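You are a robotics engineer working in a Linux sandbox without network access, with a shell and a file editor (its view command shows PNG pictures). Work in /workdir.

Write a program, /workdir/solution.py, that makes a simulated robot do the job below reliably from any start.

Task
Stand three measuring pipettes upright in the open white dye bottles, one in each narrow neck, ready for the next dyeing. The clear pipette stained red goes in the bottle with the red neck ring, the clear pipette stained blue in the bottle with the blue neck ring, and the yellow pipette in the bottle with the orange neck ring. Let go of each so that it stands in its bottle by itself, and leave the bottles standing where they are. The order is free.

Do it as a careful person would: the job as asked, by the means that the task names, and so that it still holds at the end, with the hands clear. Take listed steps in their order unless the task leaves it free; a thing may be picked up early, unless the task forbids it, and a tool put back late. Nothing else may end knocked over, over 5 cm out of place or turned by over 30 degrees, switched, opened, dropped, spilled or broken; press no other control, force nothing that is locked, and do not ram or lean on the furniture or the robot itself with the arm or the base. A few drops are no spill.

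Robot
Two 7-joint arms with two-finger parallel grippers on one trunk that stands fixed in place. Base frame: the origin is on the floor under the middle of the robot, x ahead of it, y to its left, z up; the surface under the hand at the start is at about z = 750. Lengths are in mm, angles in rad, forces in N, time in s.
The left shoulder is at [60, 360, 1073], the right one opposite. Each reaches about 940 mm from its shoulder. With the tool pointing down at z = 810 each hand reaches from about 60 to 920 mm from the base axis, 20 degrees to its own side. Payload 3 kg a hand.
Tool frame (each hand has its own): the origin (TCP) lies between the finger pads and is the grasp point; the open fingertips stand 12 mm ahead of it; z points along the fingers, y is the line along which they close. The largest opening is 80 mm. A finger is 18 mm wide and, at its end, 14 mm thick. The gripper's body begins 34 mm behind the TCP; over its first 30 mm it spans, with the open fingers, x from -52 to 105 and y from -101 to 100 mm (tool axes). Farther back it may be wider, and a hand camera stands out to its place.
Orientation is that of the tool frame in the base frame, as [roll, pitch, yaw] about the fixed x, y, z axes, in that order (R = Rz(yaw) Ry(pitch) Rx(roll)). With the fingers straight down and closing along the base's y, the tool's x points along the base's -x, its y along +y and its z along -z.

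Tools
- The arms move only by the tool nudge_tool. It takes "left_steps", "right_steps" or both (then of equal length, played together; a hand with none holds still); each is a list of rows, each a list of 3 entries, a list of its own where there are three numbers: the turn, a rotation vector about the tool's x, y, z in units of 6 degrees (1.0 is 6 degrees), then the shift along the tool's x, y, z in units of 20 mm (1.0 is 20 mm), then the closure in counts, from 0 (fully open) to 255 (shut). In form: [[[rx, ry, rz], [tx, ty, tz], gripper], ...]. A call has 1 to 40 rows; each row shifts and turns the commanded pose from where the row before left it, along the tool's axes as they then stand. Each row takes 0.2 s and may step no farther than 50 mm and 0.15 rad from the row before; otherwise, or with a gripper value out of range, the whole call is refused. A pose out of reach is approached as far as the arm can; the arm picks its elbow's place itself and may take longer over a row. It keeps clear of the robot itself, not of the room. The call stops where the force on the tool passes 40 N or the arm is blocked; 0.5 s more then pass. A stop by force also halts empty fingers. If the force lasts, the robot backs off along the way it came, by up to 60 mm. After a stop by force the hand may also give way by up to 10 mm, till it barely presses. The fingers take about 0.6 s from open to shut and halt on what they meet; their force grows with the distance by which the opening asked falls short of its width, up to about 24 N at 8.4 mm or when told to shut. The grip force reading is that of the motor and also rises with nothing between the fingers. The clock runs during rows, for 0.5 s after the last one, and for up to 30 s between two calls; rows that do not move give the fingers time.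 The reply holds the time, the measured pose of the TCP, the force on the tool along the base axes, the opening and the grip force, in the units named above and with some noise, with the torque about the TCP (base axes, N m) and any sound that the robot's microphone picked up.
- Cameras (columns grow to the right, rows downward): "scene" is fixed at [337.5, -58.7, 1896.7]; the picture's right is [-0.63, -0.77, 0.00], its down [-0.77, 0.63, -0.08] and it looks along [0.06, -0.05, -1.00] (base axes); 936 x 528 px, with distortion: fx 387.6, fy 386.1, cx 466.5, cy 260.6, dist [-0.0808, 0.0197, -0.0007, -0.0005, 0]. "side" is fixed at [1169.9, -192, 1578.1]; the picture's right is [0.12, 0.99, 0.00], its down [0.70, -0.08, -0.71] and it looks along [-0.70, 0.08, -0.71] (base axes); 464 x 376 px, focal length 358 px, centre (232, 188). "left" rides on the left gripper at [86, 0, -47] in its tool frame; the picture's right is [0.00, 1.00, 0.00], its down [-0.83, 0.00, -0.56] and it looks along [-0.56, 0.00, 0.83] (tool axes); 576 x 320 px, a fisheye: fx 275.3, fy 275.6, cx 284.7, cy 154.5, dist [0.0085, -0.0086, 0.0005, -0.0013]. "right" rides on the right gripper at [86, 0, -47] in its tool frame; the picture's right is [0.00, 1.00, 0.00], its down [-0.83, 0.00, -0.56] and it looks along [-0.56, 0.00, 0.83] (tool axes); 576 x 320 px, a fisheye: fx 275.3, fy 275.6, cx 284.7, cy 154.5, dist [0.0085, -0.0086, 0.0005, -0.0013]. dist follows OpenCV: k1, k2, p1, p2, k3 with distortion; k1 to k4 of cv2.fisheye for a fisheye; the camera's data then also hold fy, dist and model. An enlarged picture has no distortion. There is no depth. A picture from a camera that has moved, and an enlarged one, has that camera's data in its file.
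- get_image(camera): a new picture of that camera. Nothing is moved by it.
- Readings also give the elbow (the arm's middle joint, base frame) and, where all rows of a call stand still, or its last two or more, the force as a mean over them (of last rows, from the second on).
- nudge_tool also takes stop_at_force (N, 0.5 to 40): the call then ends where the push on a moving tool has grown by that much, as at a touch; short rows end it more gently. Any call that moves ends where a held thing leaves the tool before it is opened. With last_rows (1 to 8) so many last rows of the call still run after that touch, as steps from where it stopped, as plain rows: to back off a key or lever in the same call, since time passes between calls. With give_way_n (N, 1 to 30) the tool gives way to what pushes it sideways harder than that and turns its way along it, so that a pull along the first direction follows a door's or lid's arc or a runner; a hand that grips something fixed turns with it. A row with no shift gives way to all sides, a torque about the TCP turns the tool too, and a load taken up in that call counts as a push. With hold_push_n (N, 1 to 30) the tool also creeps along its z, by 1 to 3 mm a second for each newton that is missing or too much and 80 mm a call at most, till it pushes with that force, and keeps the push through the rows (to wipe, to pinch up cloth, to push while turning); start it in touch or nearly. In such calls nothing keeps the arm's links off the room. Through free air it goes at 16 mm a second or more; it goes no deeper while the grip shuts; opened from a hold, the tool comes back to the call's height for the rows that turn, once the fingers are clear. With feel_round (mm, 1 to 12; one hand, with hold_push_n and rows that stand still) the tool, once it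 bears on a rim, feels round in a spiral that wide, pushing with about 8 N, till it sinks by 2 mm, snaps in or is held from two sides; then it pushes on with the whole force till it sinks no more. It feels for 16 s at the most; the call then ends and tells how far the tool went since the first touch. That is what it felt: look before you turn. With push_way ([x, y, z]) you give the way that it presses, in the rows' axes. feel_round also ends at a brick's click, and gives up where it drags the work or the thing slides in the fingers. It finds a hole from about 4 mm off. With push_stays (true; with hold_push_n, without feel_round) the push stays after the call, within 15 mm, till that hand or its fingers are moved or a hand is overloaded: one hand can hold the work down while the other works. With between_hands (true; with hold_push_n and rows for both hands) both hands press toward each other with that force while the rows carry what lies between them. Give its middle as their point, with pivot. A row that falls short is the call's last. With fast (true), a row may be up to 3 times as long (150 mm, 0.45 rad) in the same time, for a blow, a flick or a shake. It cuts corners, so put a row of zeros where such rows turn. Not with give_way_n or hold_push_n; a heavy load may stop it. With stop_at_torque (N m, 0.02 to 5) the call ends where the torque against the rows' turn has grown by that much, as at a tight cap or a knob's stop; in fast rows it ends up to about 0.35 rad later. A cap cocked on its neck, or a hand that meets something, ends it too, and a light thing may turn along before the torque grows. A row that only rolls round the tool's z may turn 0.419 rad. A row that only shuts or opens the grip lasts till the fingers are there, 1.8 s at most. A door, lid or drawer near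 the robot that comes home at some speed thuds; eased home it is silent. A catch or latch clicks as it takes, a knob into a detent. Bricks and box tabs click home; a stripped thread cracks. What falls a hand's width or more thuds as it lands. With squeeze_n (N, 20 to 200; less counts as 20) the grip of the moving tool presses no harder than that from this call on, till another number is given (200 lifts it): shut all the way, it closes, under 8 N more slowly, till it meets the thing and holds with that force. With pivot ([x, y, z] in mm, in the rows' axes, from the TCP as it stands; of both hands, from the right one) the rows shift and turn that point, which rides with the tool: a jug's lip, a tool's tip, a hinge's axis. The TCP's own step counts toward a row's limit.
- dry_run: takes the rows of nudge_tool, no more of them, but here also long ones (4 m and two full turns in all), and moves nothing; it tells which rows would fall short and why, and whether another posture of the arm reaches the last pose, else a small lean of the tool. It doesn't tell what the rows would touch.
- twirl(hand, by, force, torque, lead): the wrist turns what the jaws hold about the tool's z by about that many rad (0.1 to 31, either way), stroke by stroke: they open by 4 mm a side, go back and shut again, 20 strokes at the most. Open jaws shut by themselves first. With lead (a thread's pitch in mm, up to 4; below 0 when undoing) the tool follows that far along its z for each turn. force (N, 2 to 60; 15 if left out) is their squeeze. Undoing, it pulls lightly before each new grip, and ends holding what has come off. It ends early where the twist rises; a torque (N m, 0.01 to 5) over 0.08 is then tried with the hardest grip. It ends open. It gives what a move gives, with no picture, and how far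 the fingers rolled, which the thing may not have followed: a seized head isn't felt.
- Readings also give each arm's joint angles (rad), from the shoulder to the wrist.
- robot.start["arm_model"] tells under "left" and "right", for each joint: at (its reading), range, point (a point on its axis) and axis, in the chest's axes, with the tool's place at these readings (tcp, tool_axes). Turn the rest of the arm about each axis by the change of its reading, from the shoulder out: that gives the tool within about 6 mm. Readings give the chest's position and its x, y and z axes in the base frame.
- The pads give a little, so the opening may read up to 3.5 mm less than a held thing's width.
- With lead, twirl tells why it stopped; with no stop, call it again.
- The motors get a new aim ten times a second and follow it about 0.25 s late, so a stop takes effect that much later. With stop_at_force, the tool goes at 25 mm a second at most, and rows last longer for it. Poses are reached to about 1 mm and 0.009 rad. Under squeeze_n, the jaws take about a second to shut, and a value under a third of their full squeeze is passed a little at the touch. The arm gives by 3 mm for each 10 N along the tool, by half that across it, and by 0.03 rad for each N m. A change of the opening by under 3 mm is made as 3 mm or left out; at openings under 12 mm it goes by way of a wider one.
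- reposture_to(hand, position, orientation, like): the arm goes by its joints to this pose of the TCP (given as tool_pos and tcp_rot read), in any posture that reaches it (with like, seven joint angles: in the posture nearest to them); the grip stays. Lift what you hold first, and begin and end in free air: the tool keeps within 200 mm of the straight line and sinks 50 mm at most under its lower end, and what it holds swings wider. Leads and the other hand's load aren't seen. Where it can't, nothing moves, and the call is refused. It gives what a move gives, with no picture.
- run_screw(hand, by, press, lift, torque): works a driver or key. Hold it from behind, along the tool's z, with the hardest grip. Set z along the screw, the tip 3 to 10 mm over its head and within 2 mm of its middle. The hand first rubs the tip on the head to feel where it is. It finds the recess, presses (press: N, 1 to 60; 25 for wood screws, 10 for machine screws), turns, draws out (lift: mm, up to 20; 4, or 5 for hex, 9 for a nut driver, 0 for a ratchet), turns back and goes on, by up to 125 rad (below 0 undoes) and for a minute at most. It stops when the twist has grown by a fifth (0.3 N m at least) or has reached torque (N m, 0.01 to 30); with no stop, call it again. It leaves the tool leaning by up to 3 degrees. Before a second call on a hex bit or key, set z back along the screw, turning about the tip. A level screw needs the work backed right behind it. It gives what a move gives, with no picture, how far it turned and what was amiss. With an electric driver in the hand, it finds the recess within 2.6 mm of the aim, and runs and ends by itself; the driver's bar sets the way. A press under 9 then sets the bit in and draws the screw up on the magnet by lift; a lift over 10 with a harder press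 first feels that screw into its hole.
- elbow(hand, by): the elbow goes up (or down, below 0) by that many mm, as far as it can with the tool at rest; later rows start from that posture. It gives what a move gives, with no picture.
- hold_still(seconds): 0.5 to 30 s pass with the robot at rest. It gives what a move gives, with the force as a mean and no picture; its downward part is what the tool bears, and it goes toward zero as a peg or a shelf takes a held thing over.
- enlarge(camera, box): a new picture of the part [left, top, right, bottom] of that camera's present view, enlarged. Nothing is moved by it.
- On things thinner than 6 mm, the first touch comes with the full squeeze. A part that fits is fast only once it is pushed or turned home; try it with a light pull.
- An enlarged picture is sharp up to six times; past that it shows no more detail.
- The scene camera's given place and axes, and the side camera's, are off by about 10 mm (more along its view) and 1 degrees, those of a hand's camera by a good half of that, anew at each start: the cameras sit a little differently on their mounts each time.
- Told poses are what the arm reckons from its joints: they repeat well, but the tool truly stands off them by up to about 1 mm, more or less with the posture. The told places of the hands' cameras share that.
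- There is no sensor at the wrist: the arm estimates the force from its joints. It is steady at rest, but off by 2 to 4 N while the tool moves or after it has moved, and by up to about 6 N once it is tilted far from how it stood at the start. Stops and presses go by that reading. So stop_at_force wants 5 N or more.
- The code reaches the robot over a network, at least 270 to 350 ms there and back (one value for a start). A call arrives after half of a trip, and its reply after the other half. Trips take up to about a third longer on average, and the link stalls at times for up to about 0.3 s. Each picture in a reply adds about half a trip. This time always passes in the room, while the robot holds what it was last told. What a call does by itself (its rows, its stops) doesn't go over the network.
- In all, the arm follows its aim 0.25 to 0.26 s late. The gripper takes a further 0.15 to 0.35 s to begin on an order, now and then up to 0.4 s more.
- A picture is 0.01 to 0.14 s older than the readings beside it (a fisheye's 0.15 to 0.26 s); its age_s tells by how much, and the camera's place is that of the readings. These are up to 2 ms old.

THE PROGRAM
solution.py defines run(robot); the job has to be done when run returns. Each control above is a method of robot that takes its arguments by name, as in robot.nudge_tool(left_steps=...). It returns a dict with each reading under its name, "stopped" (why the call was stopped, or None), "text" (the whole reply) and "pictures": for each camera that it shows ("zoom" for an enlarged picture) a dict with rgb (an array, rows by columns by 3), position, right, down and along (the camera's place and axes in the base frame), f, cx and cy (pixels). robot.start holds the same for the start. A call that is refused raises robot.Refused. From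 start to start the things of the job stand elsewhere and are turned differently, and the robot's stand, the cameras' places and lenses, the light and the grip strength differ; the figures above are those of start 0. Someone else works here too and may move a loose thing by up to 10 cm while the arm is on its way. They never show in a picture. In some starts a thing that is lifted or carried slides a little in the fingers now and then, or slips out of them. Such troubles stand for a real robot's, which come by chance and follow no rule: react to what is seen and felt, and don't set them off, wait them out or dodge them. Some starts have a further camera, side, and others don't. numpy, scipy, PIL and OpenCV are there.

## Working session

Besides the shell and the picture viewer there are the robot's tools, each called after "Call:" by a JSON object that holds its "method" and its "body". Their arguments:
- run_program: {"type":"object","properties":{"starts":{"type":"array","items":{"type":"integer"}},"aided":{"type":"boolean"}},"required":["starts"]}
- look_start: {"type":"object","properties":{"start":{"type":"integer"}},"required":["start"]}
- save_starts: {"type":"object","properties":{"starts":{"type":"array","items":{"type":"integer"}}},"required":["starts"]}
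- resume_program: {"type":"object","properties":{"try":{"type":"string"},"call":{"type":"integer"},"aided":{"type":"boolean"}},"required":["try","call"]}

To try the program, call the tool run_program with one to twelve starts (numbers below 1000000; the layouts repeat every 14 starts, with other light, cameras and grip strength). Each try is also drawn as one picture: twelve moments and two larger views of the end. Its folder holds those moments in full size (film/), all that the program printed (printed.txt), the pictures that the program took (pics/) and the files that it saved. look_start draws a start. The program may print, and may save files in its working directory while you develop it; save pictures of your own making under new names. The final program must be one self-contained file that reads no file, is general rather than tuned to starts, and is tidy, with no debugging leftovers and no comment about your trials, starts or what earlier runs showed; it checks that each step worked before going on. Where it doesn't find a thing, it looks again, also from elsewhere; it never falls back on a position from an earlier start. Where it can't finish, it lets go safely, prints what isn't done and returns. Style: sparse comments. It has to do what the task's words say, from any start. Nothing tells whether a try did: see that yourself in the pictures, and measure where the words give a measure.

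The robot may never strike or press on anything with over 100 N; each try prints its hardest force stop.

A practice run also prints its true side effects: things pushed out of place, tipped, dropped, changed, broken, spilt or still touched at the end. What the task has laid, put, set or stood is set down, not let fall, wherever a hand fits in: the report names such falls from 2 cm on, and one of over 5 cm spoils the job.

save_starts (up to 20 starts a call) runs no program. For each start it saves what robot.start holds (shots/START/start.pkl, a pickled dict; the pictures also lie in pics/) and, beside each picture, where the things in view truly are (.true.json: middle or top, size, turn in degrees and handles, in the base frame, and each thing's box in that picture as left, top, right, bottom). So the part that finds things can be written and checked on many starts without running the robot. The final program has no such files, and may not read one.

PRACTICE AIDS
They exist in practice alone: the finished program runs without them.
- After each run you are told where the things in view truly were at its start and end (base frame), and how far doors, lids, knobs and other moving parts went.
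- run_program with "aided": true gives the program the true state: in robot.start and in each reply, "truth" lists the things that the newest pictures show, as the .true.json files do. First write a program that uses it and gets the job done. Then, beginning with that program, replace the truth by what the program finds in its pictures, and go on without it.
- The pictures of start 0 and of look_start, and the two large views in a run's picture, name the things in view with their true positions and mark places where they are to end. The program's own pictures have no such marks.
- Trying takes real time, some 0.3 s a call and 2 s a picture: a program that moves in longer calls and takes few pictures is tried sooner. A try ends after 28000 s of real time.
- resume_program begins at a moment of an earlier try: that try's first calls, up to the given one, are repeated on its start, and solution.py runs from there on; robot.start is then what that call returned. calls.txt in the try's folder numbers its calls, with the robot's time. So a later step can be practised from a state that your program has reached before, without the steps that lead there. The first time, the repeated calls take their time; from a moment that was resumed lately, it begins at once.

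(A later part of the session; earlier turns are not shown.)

View /workdir/v/a.png

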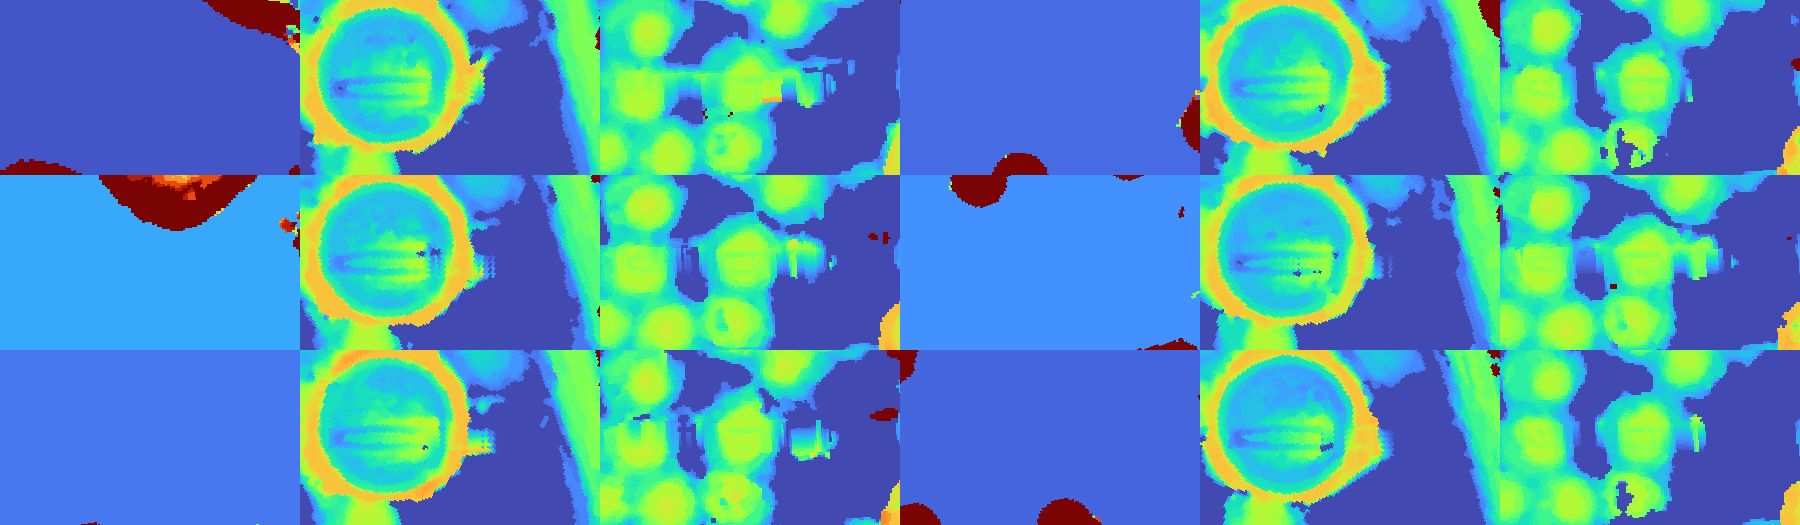

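```bash
cd /workdir && ls && wc -l src/*.py && cat src/10_base.py src/20_body.py src/30_view.py
```

```text
dev_collect.py
dv.py
explib.py
kin.py
lib.py
mont.py
ortho.py
pics
runs
shots
solution.py
src
start0
summ.py
t_bot.py
t_cal.py
t_cal2.py
t_col.py
t_det.py
t_det2.py
t_det3.py
t_fit.py
t_plan.py
t_plan2.py
t_prof.py
t_rel.py
t_rel2.py
v
   99 src/10_base.py
  162 src/20_body.py
  115 src/30_view.py
  101 src/35_calib.py
  176 src/40_find.py
   72 src/42_bottles.py
   80 src/44_relief.py
   72 src/50_terrain.py
  159 src/60_motion.py
  138 src/70_plans.py
 1174 total
"""Stand the red, blue and yellow pipettes in their dye bottles. Lengths in mm, angles in rad."""
import collections
import itertools

import cv2
import numpy as np
from scipy import fft, ndimage, optimize
from scipy.spatial.transform import Rotation

SIDES = ("left", "right")
OTHER = {"left": "right", "right": "left"}
UP = np.array([0.0, 0.0, 1.0])
TABLE = 750.0
rad = np.radians

# Pipette: radius against the place along its axis, from the tip (-74) to the bulb's end (74).
PROFILE = np.array([(-74, 1.0), (-66, 1.6), (-56, 2.9), (-48, 3.5), (-42, 3.75), (29, 3.75), (33, 5.0),
                    (36, 6.1), (40, 6.5), (66, 6.5), (70, 5.6), (73, 3.4), (74, 1.2)])
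HALF = 74.0
BULB_FROM, BULB, CAP = 34.0, 54.0, 67.5

# Bottle: radii, and depths under its rim.
BOTTLE_HEIGHT, BOTTLE_DEPTH = 116.0, 112.0
BORE, NECK, RING, BODY = 11.6, 13.0, 15.6, 21.7
RING_DROP, SHOULDER_DROP = 17.3, 40.0

STAIN_HUES = {"red": (-40, 2), "blue": (188, 240), "yellow": (38, 76)}
RING_HUES = {"red": (-30, 8), "blue": (198, 245), "orange": (13, 38)}
BOTTLE_FOR = {"red": "red", "blue": "blue", "yellow": "orange"}

# Handling: where the bulb is held, finger openings, and the lengths of the short straight moves.
BULB_GRIP = 56.0
TAKING_OPENING, RELEASE_OPENING = 40.0, 48.0
APPROACH, HOVER, RETREAT = 24.0, 20.0, 50.0
SQUEEZE, TOUCH = 20, 6
HANDOVER_COST = 4.0

Grip = collections.namedtuple("Grip", "cost p R inward opening load kind")


class Setback(Exception):
    """A step did not work out; the caller looks again and plans anew."""


def unit(v):
    v = np.asarray(v, float)
    return v / np.maximum(np.linalg.norm(v, axis=-1, keepdims=True), 1e-9)


def turn(vector):
    return Rotation.from_rotvec(vector).as_matrix()


def turn_between(a, b):
    normal = np.cross(a, b)
    return turn(unit(normal) * np.arctan2(np.linalg.norm(normal), np.dot(a, b)))


def heading(azimuth, elevation=0.0):
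    azimuth, elevation = np.broadcast_arrays(azimuth, elevation)
    return np.stack([np.cos(azimuth) * np.cos(elevation), np.sin(azimuth) * np.cos(elevation),
                     np.sin(elevation)], -1)


def across(axis):
    """Two unit vectors square to the axis, the first of them level."""
    first = unit(np.cross(UP if abs(axis[2]) < 0.95 else [1.0, 0.0, 0.0], axis))
    return first, np.cross(axis, first)


def grid(*ranges):
    return np.array(list(itertools.product(*ranges)), float)


def radius_at(u):
    return np.interp(u, *PROFILE.T)


class Rod:
    """A pipette's pose: its middle, and its axis from the tip to the bulb."""

    def __init__(self, middle, axis, score=0.0):
        self.middle, self.axis, self.score = np.asarray(middle, float), unit(axis), score

    def at(self, u):
        return self.middle + np.multiply.outer(u, self.axis)

    def place_of(self, point):
        return (point - self.middle) @ self.axis

    def to_tool(self, p, R):
        return Rod(R.T @ (self.middle - p), R.T @ self.axis, self.score)

    def from_tool(self, p, R):
        return Rod(p + R @ self.middle, R @ self.axis, self.score)

    def distance(self, other):
        ends = np.array([-HALF, HALF])
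        return np.linalg.norm(self.at(ends) - other.at(ends), axis=1).max()


# ---------------------------------------------------------------- the robot's body

def finger_boxes(opening):
    """Boxes are rows of (x0, x1, y0, y1, z0, z1) in the tool frame."""
    w = opening / 2
    one = np.array([(-9, 9, w, w + 14, -9, 12), (-10, 10, w + 6, w + 19, -12, -5),
                    (-11, 11, w + 7, w + 27, -34, -12)], float)
    return np.vstack([one, one[:, [0, 1, 3, 2, 4, 5]] * [1, 1, -1, -1, 1, 1]])


PALM_BOXES = np.array([(-21, 21, -102, 102, -108, -34), (-53, -21, -17, 17, -84, -34),
                       (72, 108, -17, 17, -88, -43), (21, 72, -7, 7, -98, -62),
                       (-55, 55, -100, 100, -145, -104), (-47, 47, -47, 47, -290, -145)], float)


def box_skin(boxes, step):
    points = []
    for box in boxes:
        ticks = [np.linspace(lo, hi, int(np.ceil((hi - lo) / step)) + 1) for lo, hi in box.reshape(3, 2)]
        cloud = grid(*ticks)
        points.append(cloud[((cloud == box[0::2]) | (cloud == box[1::2])).any(1)])
    return np.vstack(points)


def box_distance(points, boxes):
    out = np.maximum(np.maximum(boxes[:, 0::2] - points[..., None, :], points[..., None, :] - boxes[:, 1::2]), 0)
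    return np.linalg.norm(out, axis=-1).min(-1)


PALM_SKIN = np.vstack([box_skin(PALM_BOXES[:4], 9), box_skin(PALM_BOXES[4:], 30)])
HAND_BALLS = np.array([(0, y, -72, 44) for y in (-70, -25, 25, 70)] + [(0, y, -10, 26) for y in (-35, 0, 35)]
                      + [(88, 0, -65, 30), (0, -55, -120, 45), (0, 55, -120, 45)]
                      + [(0, 0, z, 52) for z in (-140, -190, -240)], float)


def finger_skin(opening, closed=None):
    """Points on the fingers, and with closed on all that they sweep while shutting so far."""
    openings = [opening] if closed is None else np.linspace(closed, opening, 3)
    return np.vstack([box_skin(finger_boxes(width), 4.5) for width in openings])


def hand_boxes(opening):
    return np.vstack([finger_boxes(opening), PALM_BOXES])


def place(p, R, points):
    """Tool-frame points in the base frame, for a batch of poses."""
    return p[:, None] + points @ R.transpose(0, 2, 1)


class Arm:
    def __init__(self, start, side):
        model = start["arm_model"][side]
        origin, axes = np.array(start["chest position"]), np.array(start["chest axes"])
        self.side = side
        self.zero = np.array(model["at"])
        self.low, self.high = np.array(model["range"]).T
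        self.points = np.array(model["point"]) @ axes + origin
        self.axes = unit(np.array(model["axis"]) @ axes)
        self.cross = np.array([np.cross(np.eye(3), a) for a in self.axes])
        self.tcp = np.array(model["tcp"]) @ axes + origin
        self.tool = Rotation.from_matrix((np.array(model["tool_axes"]) @ axes).T).as_matrix()
        self.shoulder = self.points[0]
        self.opening = 80.0
        self.load = None
        self.read(start)

    def read(self, reply):
        self.p = np.array(reply[self.side + "_tool_pos"], float)
        self.R = Rotation.from_euler("xyz", reply[self.side + "_tcp_rot"]).as_matrix()
        self.q = np.array(reply[self.side + "_joint angles"], float)
        self.width = reply[self.side + "_grip_width"]

    def forward(self, q):
        """Tool places and turns, and the joints' points and axes, for a batch of postures."""
        q = np.atleast_2d(q)
        R, t = np.tile(np.eye(3), (len(q), 1, 1)), np.zeros((len(q), 3))
        points, axes = [], []
        for i, K in enumerate(self.cross):
            points.append(R @ self.points[i] + t)
            axes.append(R @ self.axes[i])
            angle = (q[:, i] - self.zero[i])[:, None, None]
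            R = R @ (np.eye(3) + np.sin(angle) * K + (1 - np.cos(angle)) * (K @ K))
            t = points[-1] - R @ self.points[i]
        return R @ self.tcp + t, R @ self.tool, np.stack(points, 1), np.stack(axes, 1)

    def inverse(self, p, R, q, rounds=50, margin=0.12):
        """Damped least squares from the postures q; gives the postures and whether they arrived."""
        q = np.array(q, float)
        low, high = self.low + margin, self.high - margin
        low[3] = max(low[3], 0.62)
        q = np.clip(q, low, high)
        p, R = np.broadcast_to(p, (len(q), 3)), np.broadcast_to(R, (len(q), 3, 3))
        busy = np.arange(len(q))
        for _ in range(rounds):
            now, turned, points, axes = self.forward(q[busy])
            error = np.hstack([(p[busy] - now) / 300,
                               Rotation.from_matrix(R[busy] @ turned.transpose(0, 2, 1)).as_rotvec()])
            far = np.linalg.norm(error, axis=1) > 1.5e-3
            busy, error = busy[far], error[far]
            if not len(busy):
                break
            J = np.concatenate([np.cross(axes, now[:, None] - points) / 300, axes], 2)[far]
            pull = (J @ error[..., None])[..., 0]
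            J = J * ~((q[busy] <= low) & (pull < 0) | (q[busy] >= high) & (pull > 0))[..., None]
            step = (J @ np.linalg.solve(J.transpose(0, 2, 1) @ J + 1e-3 * np.eye(6), error[..., None]))[..., 0]
            step *= np.minimum(1, 0.4 / (np.abs(step).max(1, keepdims=True) + 1e-9))
            q[busy] = np.clip(q[busy] + step, low, high)
        arrived = np.ones(len(q), bool)
        arrived[busy] = False
        return q, arrived

    def seeds(self, p, R):
        """For each pose, a few elbow-up postures that roughly face it."""
        wrist = p - 200 * R[:, :, 2] - self.shoulder
        facing = np.arctan2(wrist[:, 1], wrist[:, 0]) * np.sign(self.axes[0, 2])
        q = np.zeros((len(p), 4, 7)) + [0, 0.1, 0, 2.0, 0, 1.0, 0]
        q[:, :, 0] = facing[:, None]
        q[:, :, 6] = [-2.9, -0.8, 1.3, 0]
        q[:, 3] = self.q
        return q

    def strain(self, q):
        """How awkward postures are: near a joint's end, stretched, or with the elbow swung out."""
        room = np.minimum(q - self.low, self.high - q)
        return ((np.maximum(0.5 - room, 0) ** 2).sum(1) * 8 + np.maximum(1.1 - q[:, 3], 0) ** 2 * 4
                + 0.25 * q[:, 2] ** 2 + 0.1 * q[:, 4] ** 2)

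    def balls(self, q, with_load=False):
        """The arm, the hand and what it holds as spheres: centres for each posture, and radii."""
        p, R, points, axes = self.forward(q)
        shoulder, upper, elbow, wrist, hinge = points[:, 0], points[:, 2], points[:, 3], points[:, 4], axes[:, 5]
        links = [(shoulder, 85), ((shoulder + upper) / 2, 70), (upper, 70), (elbow, 80),
                 (0.7 * elbow + 0.3 * wrist, 70), (0.45 * elbow + 0.55 * wrist, 75), (0.22 * elbow + 0.78 * wrist, 80),
                 (wrist - 55 * hinge, 62), (wrist + 55 * hinge, 62)]
        hand = HAND_BALLS
        if with_load and self.load:
            hand = np.vstack([hand, np.column_stack([self.load.at(np.linspace(-HALF, HALF, 7)), np.full(7, 8)])])
        centres = np.concatenate([np.stack([c for c, _ in links], 1), place(p, R, hand[:, :3])], 1)
        return centres, np.concatenate([[r for _, r in links], hand[:, 3]])


LINK_BALLS = slice(0, 9)


def arms_gap(arm, q, other, other_q, hands=True):
    """The least gap between the two arms; without hands, the one between the two hands is left out."""
    (a, ra), (b, rb) = arm.balls(q, with_load=True), other.balls(other_q, with_load=True)
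    gaps = np.linalg.norm(a[:, :, None] - b[:, None], axis=-1) - ra[:, None] - rb
    if not hands:
        gaps[:, LINK_BALLS.stop:, LINK_BALLS.stop:] = np.inf
    return gaps.min((1, 2))


def own_gap(arm, q):
    """The least gap between a hand and its own arm's base and upper arm."""
    centres, radii = arm.balls(q)
    base = np.concatenate([centres[:, :3], centres[:, :1] - [0, 0, 150], centres[:, :1] - [0, 0, 280]], 1)
    gaps = np.linalg.norm(centres[:, LINK_BALLS.stop:, None] - base[:, None], axis=-1)
    return (gaps - radii[LINK_BALLS.stop:, None] - 80).min((1, 2))


# ---------------------------------------------------------------- pictures

class Camera:
    """A hand's camera: where it is told to sit, and the corrections found by calibration."""

    def __init__(self, shot, arm):
        self.lens = {key: shot[key] for key in ("f", "cx", "cy")}
        self.size = np.array(shot["rgb"].shape[1::-1])
        self.offset = arm.R.T @ (shot["position"] - arm.p)
        self.axes = arm.R.T @ np.column_stack([shot["right"], shot["down"], shot["along"]])
        self.axes = Rotation.from_matrix(self.axes).as_matrix()
        self.error = np.zeros(6)
        self.gains = np.ones(3)

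    def box_round(self, arm, points, margin=0.0):
        """The square of the fisheye picture that holds these points."""
        d = (np.atleast_2d(points) - arm.p - arm.R @ self.offset) @ (arm.R @ self.axes)
        side = np.maximum(np.hypot(d[:, 0], d[:, 1]), 1e-6)
        pixels = d[:, :2] * (self.lens["f"] * np.arctan2(side, d[:, 2]) / side)[:, None]
        pixels += [self.lens["cx"], self.lens["cy"]]
        half = np.ptp(pixels, axis=0).max() / 2 + margin * self.lens["f"] / np.linalg.norm(d, axis=1).mean()
        half = np.clip(half, 40, self.size[1] / 2 - 12)
        middle = np.clip((pixels.min(0) + pixels.max(0)) / 2, half, self.size - half - 1)
        return [int(v) for v in (*(middle - half), *(middle + half))]


class View:
    """An enlarged, and so undistorted, picture from a hand's camera."""

    def __init__(self, shot, camera, tool, opening):
        self.camera, self.raw = camera, shot["rgb"]
        self.f, self.centre = shot["f"], np.array([shot["cx"], shot["cy"]])
        self.told = np.array(shot["position"], float)
        self.told_axes = Rotation.from_matrix(
            np.column_stack([shot["right"], shot["down"], shot["along"]])).as_matrix()
        self.tool, self.opening = tool, opening
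        self.settle()

    def settle(self):
        """Apply the camera's calibration."""
        self.position = self.told + self.told_axes @ self.camera.error[:3]
        self.axes = self.told_axes @ turn(self.camera.error[3:])
        self.rgb = (self.raw * self.camera.gains).astype(np.float32)
        self.fields = {}
        self.seen = np.ones(self.raw.shape[:2], np.uint8)
        p, R = self.tool
        for box in finger_boxes(self.opening) + [-2, 2, 0, 2, 0, 2]:
            corners = self.project(p + grid(*box.reshape(3, 2)) @ R.T)
            cv2.fillConvexPoly(self.seen, cv2.convexHull(corners.astype(np.int32)), 0)

    def project(self, points):
        d = (points - self.position) @ self.axes
        return self.centre + self.f * d[..., :2] / np.maximum(d[..., 2:], 1.0)

    def rays(self, pixels):
        """Directions in the camera's own axes."""
        return unit(np.concatenate([(pixels - self.centre) / self.f, np.ones((len(pixels), 1))], 1))

    def pixel_size(self, point):
        return (point - self.position) @ self.axes[:, 2] / self.f

    def sample(self, image, points):
        return pick(image, self.project(points))

    def shows(self, points):
        return self.sample(self.seen, points) > 0

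    def edges(self, blur):
        """The edge field, smoothed over that many pixels."""
        blur = round(2 * blur) / 2
        if blur not in self.fields:
            field = edge_field(self.rgb) if blur == 0 else cv2.GaussianBlur(self.edges(0), (0, 0), blur)
            self.fields[blur] = field * self.seen[..., None]
        return self.fields[blur]

    def footprint(self, z):
        """The bounds (x0, y0, x1, y1) of what the picture shows of a level plane."""
        rays = self.rays(grid((0, self.raw.shape[1]), (0, self.raw.shape[0]))) @ self.axes.T
        corners = self.position + rays * ((z - self.position[2]) / np.minimum(rays[:, 2:], -0.5))
        return np.concatenate([corners[:, :2].min(0), corners[:, :2].max(0)])

    def homography(self, z):
        """From x and y on a level plane to pixels."""
        K = np.array([[self.f, 0, self.centre[0]], [0, self.f, self.centre[1]], [0, 0, 1]])
        return K @ self.axes.T @ np.column_stack([[1, 0, 0], [0, 1, 0], z * UP - self.position])

    def flatten(self, image, bounds, z, cell):
        """The image as seen from above on a level plane; columns run along x and rows along y."""
        size = tuple(int(n) for n in (np.array(bounds[2:]) - bounds[:2]) / cell)
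        return warp(image, self.homography(z) @ [[cell, 0, bounds[0]], [0, cell, bounds[1]], [0, 0, 1]], size)


def warp(image, source_of, size):
    return cv2.warpPerspective(image, source_of, size, flags=cv2.INTER_LINEAR | cv2.WARP_INVERSE_MAP)


def pick(image, pixels):
    """The image's values at these pixels; zero outside."""
    flat = pixels.reshape(-1, 2).astype(np.float32)
    padded = np.vstack([flat, np.zeros((-len(flat) % 1024, 2), np.float32)]).reshape(-1, 1024, 2)
    values = cv2.remap(image, padded, None, cv2.INTER_LINEAR)
    return values.reshape(-1, *image.shape[2:])[:len(flat)].reshape(pixels.shape[:-1] + image.shape[2:])


def edge_field(rgb):
    """For each pixel the doubled angle of the colour gradient, as a vector that saturates at length 1."""
    smooth = cv2.GaussianBlur(np.sqrt(rgb + 8) * 16, (0, 0), 0.9)
    gx, gy = (cv2.Sobel(smooth, cv2.CV_32F, *order, scale=1 / 8) for order in ((1, 0), (0, 1)))
    xx, yy, xy = (gx * gx).sum(-1), (gy * gy).sum(-1), (gx * gy).sum(-1)
    energy = xx + yy
    floor = max(8 * np.percentile(energy[energy > 0], 30), 4.0)
    nearby = cv2.dilate(energy, cv2.getStructuringElement(cv2.MORPH_ELLIPSE, (5, 5)))
    return (np.dstack([xx - yy, 2 * xy]) / (nearby + floor)[..., None]).astype(np.float32)
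```

```bash
cd /workdir && cat src/35_calib.py src/40_find.py src/42_bottles.py
```

```text
# ---------------------------------------------------------------- calibration

def landmarks(view):
    """Rays to the picture's distinct spots, and how these look from above."""
    level, cell = TABLE + 15, 0.8
    bounds = view.footprint(level)
    grey = cv2.cvtColor(np.sqrt(view.raw / np.float32(255)), cv2.COLOR_RGB2GRAY)
    flat = (255 * view.flatten(grey, bounds, level, cell)).astype(np.uint8)
    mask = cv2.erode(view.flatten(view.seen, bounds, level, cell), np.ones((15, 15), np.uint8))
    spots = cv2.SIFT_create(1500, contrastThreshold=0.008, edgeThreshold=6).detect(flat, mask)
    upright = {spot.pt: cv2.KeyPoint(*spot.pt, spot.size, 0) for spot in spots if spot.size < 12}
    spots, looks = cv2.SIFT_create().compute(flat, list(upright.values()))
    if looks is None:
        return np.zeros((0, 3)), np.zeros((0, 128), np.float32)
    points = np.array([(*(bounds[:2] + cell * (np.array(spot.pt) - 0.25)), level) for spot in spots])
    return view.rays(view.project(points)), unit(np.sqrt(looks)).astype(np.float32)


def meet(a, ray_a, b, ray_b):
    """Where two rays pass closest, and by how much they miss."""
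    normal = np.cross(ray_a, ray_b)
    size = np.maximum((normal ** 2).sum(-1), 1e-9)
    along = (np.cross(b - a, ray_b) * normal).sum(-1) / size
    miss = ((b - a) * normal).sum(-1) / np.sqrt(size)
    return a + along[..., None] * ray_a + 0.5 * miss[..., None] * unit(normal), miss


class Calibration:
    """Fits how the cameras truly sit, so that rays to the same spot meet."""

    SPREAD = np.array([5.0] * 3 + [0.008] * 3)

    def __init__(self, cameras):
        self.cameras = cameras
        self.views, self.marks, self.matches = [], [], {}

    def add(self, views):
        known = len(self.views)
        self.views += views
        self.marks += [landmarks(view) for view in views]
        pairs = [(i, j) for j in range(known, len(self.views)) for i in range(j)
                 if np.linalg.norm(self.views[i].told - self.views[j].told) > 50]
        for gate in (4.0,) if known else (22.0, 4.0):
            self.matches.update({pair: self.match(*pair, gate) for pair in pairs})
            self.solve(gate)

    def match(self, i, j, gate):
        (rays_a, looks_a), (rays_b, looks_b) = self.marks[i], self.marks[j]
        likeness = looks_a @ looks_b.T
        a, b = np.nonzero(likeness > 0.88)
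        order = np.argsort(-likeness[a, b])
        a, b = a[order], b[order]
        point, miss = meet(self.views[i].position, rays_a[a] @ self.views[i].axes.T,
                           self.views[j].position, rays_b[b] @ self.views[j].axes.T)
        keep = (np.abs(miss) < gate) & (np.abs(point[:, 2] - TABLE - 40) < 55 + 2 * gate)
        a, b = a[keep], b[keep]
        best = np.intersect1d(np.unique(a, return_index=True)[1], np.unique(b, return_index=True)[1])[:80]
        return np.column_stack([np.full(len(best), i), rays_a[a[best]], np.full(len(best), j), rays_b[b[best]]])

    def solve(self, gate):
        groups = [rows for rows in self.matches.values() if len(rows) >= 10]
        if len(groups) < 6:
            raise Setback("the pictures have too little in common to calibrate the cameras")
        rows = np.vstack(groups)
        share = np.concatenate([np.full(len(group), 4 / (len(group) + 20)) for group in groups])
        owner = [self.cameras.index(view.camera) for view in self.views]
        told, told_axes = np.array([v.told for v in self.views]), np.array([v.told_axes for v in self.views])

        def crossings(x):
            error = (x.reshape(-1, 6) * self.SPREAD)[owner]
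            position = told + np.einsum("nij,nj->ni", told_axes, error[:, :3])
            axes = told_axes @ turn(error[:, 3:])
            ends = [(position[i], np.einsum("nij,nj->ni", axes[i], rays))
                    for i, rays in ((rows[:, 0].astype(int), rows[:, 1:4]), (rows[:, 4].astype(int), rows[:, 5:]))]
            points, miss = meet(*ends[0], *ends[1])
            return np.concatenate([miss, points[:, 2] - TABLE - 0.5])

        x = np.concatenate([camera.error / self.SPREAD for camera in self.cameras])
        for scale in np.geomspace(gate / 2, 1.0, 8):
            misses = crossings(x)
            slopes = np.column_stack([crossings(x + 1e-3 * e) - misses for e in np.eye(len(x))]) / 1e-3
            meets, lies = 1 / (1 + (misses.reshape(2, -1) / [[scale], [2 * scale]]) ** 2)
            weights = np.concatenate([share * meets, 0.03 * share * meets * lies ** 2])
            x -= np.linalg.solve(slopes.T * weights @ slopes + np.eye(len(x)), slopes.T * weights @ misses + x)
        for camera, error in zip(self.cameras, x.reshape(-1, 6) * self.SPREAD):
            camera.error = error
        for view in self.views:
            view.settle()


def balance_colours(camera, views):
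    """Set the camera's gains so that what is nearly grey comes out grey."""
    pixels = np.vstack([view.raw[::4, ::4].reshape(-1, 3) for view in views if view.camera is camera]) + 1.0
    pixels = pixels[(pixels.min(1) > 35) & (pixels.max(1) < 245)]
    tint = np.log(pixels) - np.log(pixels).mean(1, keepdims=True)
    cast = np.zeros(3)
    for reach in (0.25, 0.15, 0.1):
        cast = np.median(tint[np.linalg.norm(tint - cast, axis=1) < reach], axis=0)
    camera.gains = np.exp(-cast)


# ---------------------------------------------------------------- finding the pipettes

def pipette_outline(step):
    """Rows of (place along the axis, radius, angle of the outward normal from the side towards the bulb's end)."""
    u = np.arange(-HALF + 2, CAP, step)
    lean = -np.arctan((radius_at(u + 1) - radius_at(u - 1)) / 2)
    side = np.column_stack([u - radius_at(u) * np.tan(lean), radius_at(u) / np.cos(lean), lean])
    cap = grid([CAP], [HALF - CAP], np.linspace(0.3, np.pi - 0.3, int(25 / step) + 2))
    return np.vstack([side, side * [1, 1, -1] + [0, 0, np.pi], cap]) + [0, 0.2, 0]


def pipette_template(step):
    """The outline with weights, and with negative ones beside and beyond it, where a mere streak has edges too."""
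    own = pipette_outline(step)
    own = own[own[:, 0] > -45]
    weights = np.select([own[:, 0] == CAP, own[:, 0] > BULB_FROM], [2.5, 1.0], 0.35)
    weights /= weights.sum()
    beyond = grid(np.arange(78, 98, step), [6.8], [0, np.pi])
    return (np.vstack([own, own + [0, 3.5, 0], beyond]),
            np.concatenate([weights, -0.25 * weights, np.full(len(beyond), -0.3 / len(beyond))]))


OUTLINE = pipette_outline(2.0)


def edge_support(view, points, tangents, blur):
    """How well the picture's edges run along these bits of outline; blur is in mm."""
    pixels = view.project(points)
    dx, dy = np.moveaxis(view.project(points + tangents) - pixels, -1, 0)
    field = pick(view.edges(min(blur / view.pixel_size(points.reshape(-1, 3)[0]), 12)), pixels)
    along = (field[..., 0] * (dy * dy - dx * dx) - field[..., 1] * 2 * dx * dy) / (dx * dx + dy * dy + 1e-9)
    return np.maximum(along, 0)


def silhouette(eye, middles, axes, outline):
    u, radius, angle = outline.T[:, None, :, None]
    centres = middles[:, None] + u * axes[:, None]
    side = unit(np.cross(axes, middles - eye))[:, None]
    ahead = np.cross(unit(centres - eye), side)
    return (centres + radius * (np.cos(angle) * side + np.sin(angle) * ahead),
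            np.cos(angle) * ahead - np.sin(angle) * side)


def rod_support(views, middles, axes, outline, blur):
    """For each pose and each bit of outline, the support summed over the views."""
    return sum(edge_support(view, *silhouette(view.position, middles, axes, outline), blur) for view in views)


def climb(score, spread, rounds=7, count=80):
    """Maximise a score of small offsets by sampling round the best so far."""
    random = np.random.default_rng(1)
    middle, shape = np.zeros(len(spread)), np.diag(np.square(spread))
    for _ in range(rounds):
        tries = random.multivariate_normal(middle, shape, count)
        tries[0] = middle
        elite = tries[np.argsort(-score(tries))[:count // 8]]
        shape = 0.3 * shape + 0.7 * (elite - middle).T @ (elite - middle) / len(elite)
        middle = elite.mean(0)
    return middle


def rate_rod(views, rod, outline=OUTLINE):
    """The share of the outline's visible part that lies on edges."""
    shown = sum(view.shows(rod.at(outline[:, 0])).sum() for view in views)
    support = rod_support(views, rod.middle[None], rod.axis[None], outline, 0.0).sum()
    return support / max(shown, 0.75 * len(outline) * min(len(views), 2))


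def fit_rod(views, rod, stages=((2.5, 1.5), (0.8, 0.4)), outline=OUTLINE):
    """Move a pipette's pose till its outline lies on the edges in all views; stages are (reach, blur)."""
    weights = np.where(outline[:, 0] == CAP, 2.5, 1.0)
    for reach, blur in stages:
        sides = np.array(across(rod.axis))

        def poses(x):
            return rod.middle + x[:, :2] @ sides + x[:, 2:3] * rod.axis, unit(rod.axis + x[:, 3:] @ sides / 50)

        best = climb(lambda x: rod_support(views, *poses(x), outline, blur) @ weights, np.full(5, reach))
        rod = Rod(*(part[0] for part in poses(best[None])))
    rod.score = rate_rod(views, rod, outline)
    return rod


def bulb_sightings(views, count=10):
    """For each view the likeliest bulb ends, as a point and a direction on a level plane."""
    size, level = 640, TABLE + 45
    corners, spectra = [], []
    for view in views:
        sight = view.rays(np.array([view.raw.shape[1::-1]]) / 2)[0] @ view.axes.T
        corner = (view.position + sight * (level - view.position[2]) / sight[2])[:2] - size / 2
        bounds = np.concatenate([corner, corner + size + 0.5])
        mask = cv2.erode(view.flatten(view.seen, bounds, level, 1.0), np.ones((7, 7), np.uint8))
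        field = edge_field(view.flatten(view.rgb, bounds, level, 1.0)) * mask[..., None]
        corners.append(corner)
        spectra.append(fft.rfft2(field.transpose(2, 0, 1)))
    spectra = np.array(spectra)
    outline, weights = pipette_template(2.0)
    u, radius, lean = outline.T
    shape = np.column_stack([u - CAP + radius * np.sin(lean), radius * np.cos(lean)])
    best, way = np.zeros((2, len(views), size, size), np.float32)
    for angle in rad(np.arange(0, 360, 4)):
        x, y = np.rint(shape @ turn([0, 0, angle])[:2, :2].T).astype(int).T
        template = np.zeros((2, size, size), np.float32)
        for channel, wave in zip(template, (np.cos, np.sin)):
            np.add.at(channel, (-y, -x), -weights * wave(2 * (angle - lean)))
        match = fft.irfft2((spectra * fft.rfft2(template)).sum(1))
        way[match > best] = angle
        best = np.maximum(best, match)
    for view, corner, match, angles in zip(views, corners, best, way):
        y, x = np.nonzero((match == cv2.dilate(match, np.ones((21, 21), np.uint8))) & (match > 0.15))
        for i in np.argsort(-match[y, x])[:count]:
            yield view, np.array([corner[0] + x[i], corner[1] + y[i], level]), heading(angles[y[i], x[i]])


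def find_rods(views, near=None):
    """Everything in the views that is shaped like a pipette, the best first."""
    outline, weights = pipette_template(5.0)

    def best_of(witnesses, ends, axes, blur):
        ends, axes = np.broadcast_arrays(np.atleast_2d(ends), axes)
        middles = ends - CAP * axes
        support = rod_support(witnesses, middles, axes, outline, blur) @ weights / max(len(witnesses), 2)
        support -= middles[:, 2] - HALF * axes[:, 2] < TABLE - 8
        return Rod(middles[support.argmax()], axes[support.argmax()], support.max())

    def witnesses_of(end, way):
        return [view for view in views if view.shows(np.array([end, end - 40 * way])).all()]

    guesses = []
    for view, point, way in bulb_sightings(views):
        if near is None or np.linalg.norm(point[:2] - near[:2]) < 200:
            sight, z = unit(point - view.position), TABLE + np.arange(4, 100, 2.0)[:, None]
            witnesses = witnesses_of(point, way) or [view]
            guesses.append(best_of(witnesses, point + sight * (z - point[2]) / sight[2], way, 1.2))
    ends, rods = [], []
    for guess in sorted(guesses, key=lambda guess: -guess.score):
        end, azimuth = guess.at(CAP), np.arctan2(guess.axis[1], guess.axis[0])
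        witnesses = witnesses_of(end, guess.axis)
        if len(ends) < 14 and witnesses and all(np.linalg.norm(end - other) > 8 for other in ends):
            ends.append(end)
            swerve, rise = rad(grid(np.arange(-48, 49, 2), np.arange(-12, 43, 3))).T
            rod = fit_rod(witnesses, best_of(witnesses, end, heading(azimuth + swerve, rise), 1.2))
            rods.append(best_of(witnesses, rod.at(CAP), rod.axis, 0.0))
    return sorted(rods, key=lambda rod: -rod.score)


def hue_of(rgb):
    """Hue in degrees, and the spread between the channels."""
    r, g, b = np.moveaxis(rgb, -1, 0)
    return np.degrees(np.arctan2(np.sqrt(3) * (g - b), 2 * r - g - b)), np.ptp(rgb, axis=-1)


def has_hue(rgb, window, least):
    hue, spread = hue_of(rgb)
    return ((hue - window[0]) % 360 < window[1] - window[0]) & (spread > least)


def stains(views, rod):
    """For each colour how well it fits the pipette: yellow all over, or red or blue on the stem alone."""
    u, offset = np.meshgrid(np.r_[-62:-14, 42:66], (-1.2, 0, 1.2))
    fits = []
    for view in views:
        side = unit(np.cross(rod.axis, rod.middle - view.position))
        shown = view.shows(rod.at(u))
        stem, bulb = shown & (u < 0), shown & (u > 0)
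        if stem.sum() > 60 and bulb.sum() > 20:
            inner = view.sample(view.rgb, rod.at(u) + offset[..., None] * side)
            beside = [view.sample(view.rgb, rod.at(u) + (sign * (radius_at(u) + 3))[..., None] * side)
                      for sign in (-1, 1)]
            own = inner - 0.5 * np.array(beside)
            red, blue, yellow = (has_hue(own, window, 0.15 * inner.max(-1)).all(0) for window in STAIN_HUES.values())
            fits.append([red[stem].mean() - red[bulb].mean(), blue[stem].mean() - blue[bulb].mean(),
                         min(yellow[stem].mean(), yellow[bulb].mean())])
    return dict(zip(STAIN_HUES, np.percentile(fits, 65, axis=0) if fits else np.zeros(3)))


# ---------------------------------------------------------------- finding the bottles

def bottle_outline():
    """Rows of (radius, depth under the rim, azimuth from the side that faces the eye, whether it runs upright)."""
    whole, near = rad(np.arange(0, 360, 12)), rad(np.arange(-90, 91, 10))
    flanks = rad([-90, 90])
    return np.vstack([grid([BORE], [0.3], whole, [0]), grid([NECK], [0], near + np.pi, [0]),
                      grid([NECK], [RING_DROP], near, [0]), grid([RING], [RING_DROP + 2], near, [0]),
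                      grid([NECK], (3, 6, 9), flanks, [1]), grid([BODY], np.arange(SHOULDER_DROP, 90, 8), flanks, [1])])


BOTTLE_OUTLINE = bottle_outline()


def facing(view, rim):
    return np.arctan2(view.position[1] - rim[..., 1], view.position[0] - rim[..., 0])


def bottle_support(views, rims, blur):
    """For each place of the rim, the share of the bottle's outline that lies on edges."""
    radius, drop, azimuth, upright = BOTTLE_OUTLINE.T[..., None]
    support = 0.0
    for view in views:
        outward = heading(azimuth[:, 0] + facing(view, rims)[:, None])
        points = rims[:, None] + radius * outward - drop * UP
        support += edge_support(view, points, np.where(upright, UP, np.cross(UP, outward)), blur).mean(1)
    return support / len(views)


def ring_colours(views, rim):
    """For each colour the share of the neck ring that has it, with white above and below."""
    shares = []
    for view in views:
        outward = heading(facing(view, rim) + rad(np.arange(-45, 46, 5)))
        neck, ring, shoulder = (view.sample(view.rgb, rim + radius * outward - drop * UP) for radius, drop in
                                ((NECK, 4), ((NECK + RING) / 2, RING_DROP + 0.7), (BODY - 1.5, SHOULDER_DROP - 7)))
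        white = np.all([(np.ptp(part, axis=1) < 0.35 * part.max(1)) & (part.min(1) > 50) for part in (neck, shoulder)], 0)
        shares.append([(white & has_hue(ring, window, 0.4 * ring.max(1))).mean() for window in RING_HUES.values()])
    return dict(zip(RING_HUES, np.mean(shares, 0)))


def fit_bottle(views, rim, reach=2.0):
    """The rim's middle near that place, and how well the outline fits there."""
    for spread, blur in ((reach, 1.0), (0.6, 0.4)):
        rim = rim + climb(lambda x: bottle_support(views, rim + x, blur), [spread, spread, 0.7], 6, 64)
    return rim, bottle_support(views, rim[None], 0.0)[0]


def find_bottles(views):
    """For each ring colour, the rim of the bottle that has it."""
    level, cell = TABLE + BOTTLE_HEIGHT, 0.8
    x, y = (np.indices((41, 41))[::-1] - 20) * cell
    band = np.exp(-((np.hypot(x, y) - (BORE + NECK) / 2) / 1.2) ** 2)
    template = np.dstack([x * x - y * y, 2 * x * y]) * (band / (x * x + y * y + 1e-9) / band.sum())[..., None]
    found = {}
    for view in views:
        bounds = view.footprint(level)
        field = edge_field(view.flatten(view.rgb, bounds, level, cell))
        match = cv2.matchTemplate(field, template.astype(np.float32), cv2.TM_CCORR)
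        y, x = np.nonzero((match == cv2.dilate(match, np.ones((15, 15), np.uint8))) & (match > 0.2))
        for i in np.argsort(-match[y, x])[:6]:
            guess = np.array([*(bounds[:2] + cell * np.array([x[i] + 20, y[i] + 20])), level])
            witnesses = [other for other in views if other.shows(guess - grid((-12, 12), (-12, 12), (0, 25))).all()]
            if not witnesses or any(np.linalg.norm(guess - rim) < 8 for rim, _ in found.values()):
                continue
            rim, support = fit_bottle(witnesses, guess, 3.0)
            for colour, share in ring_colours(witnesses, rim).items():
                if share > 0.3 and support > 0.25 and share + support > found.get(colour, (None, 0))[1]:
                    found[colour] = rim, share + support
    return {colour: rim for colour, (rim, _) in found.items()}
```

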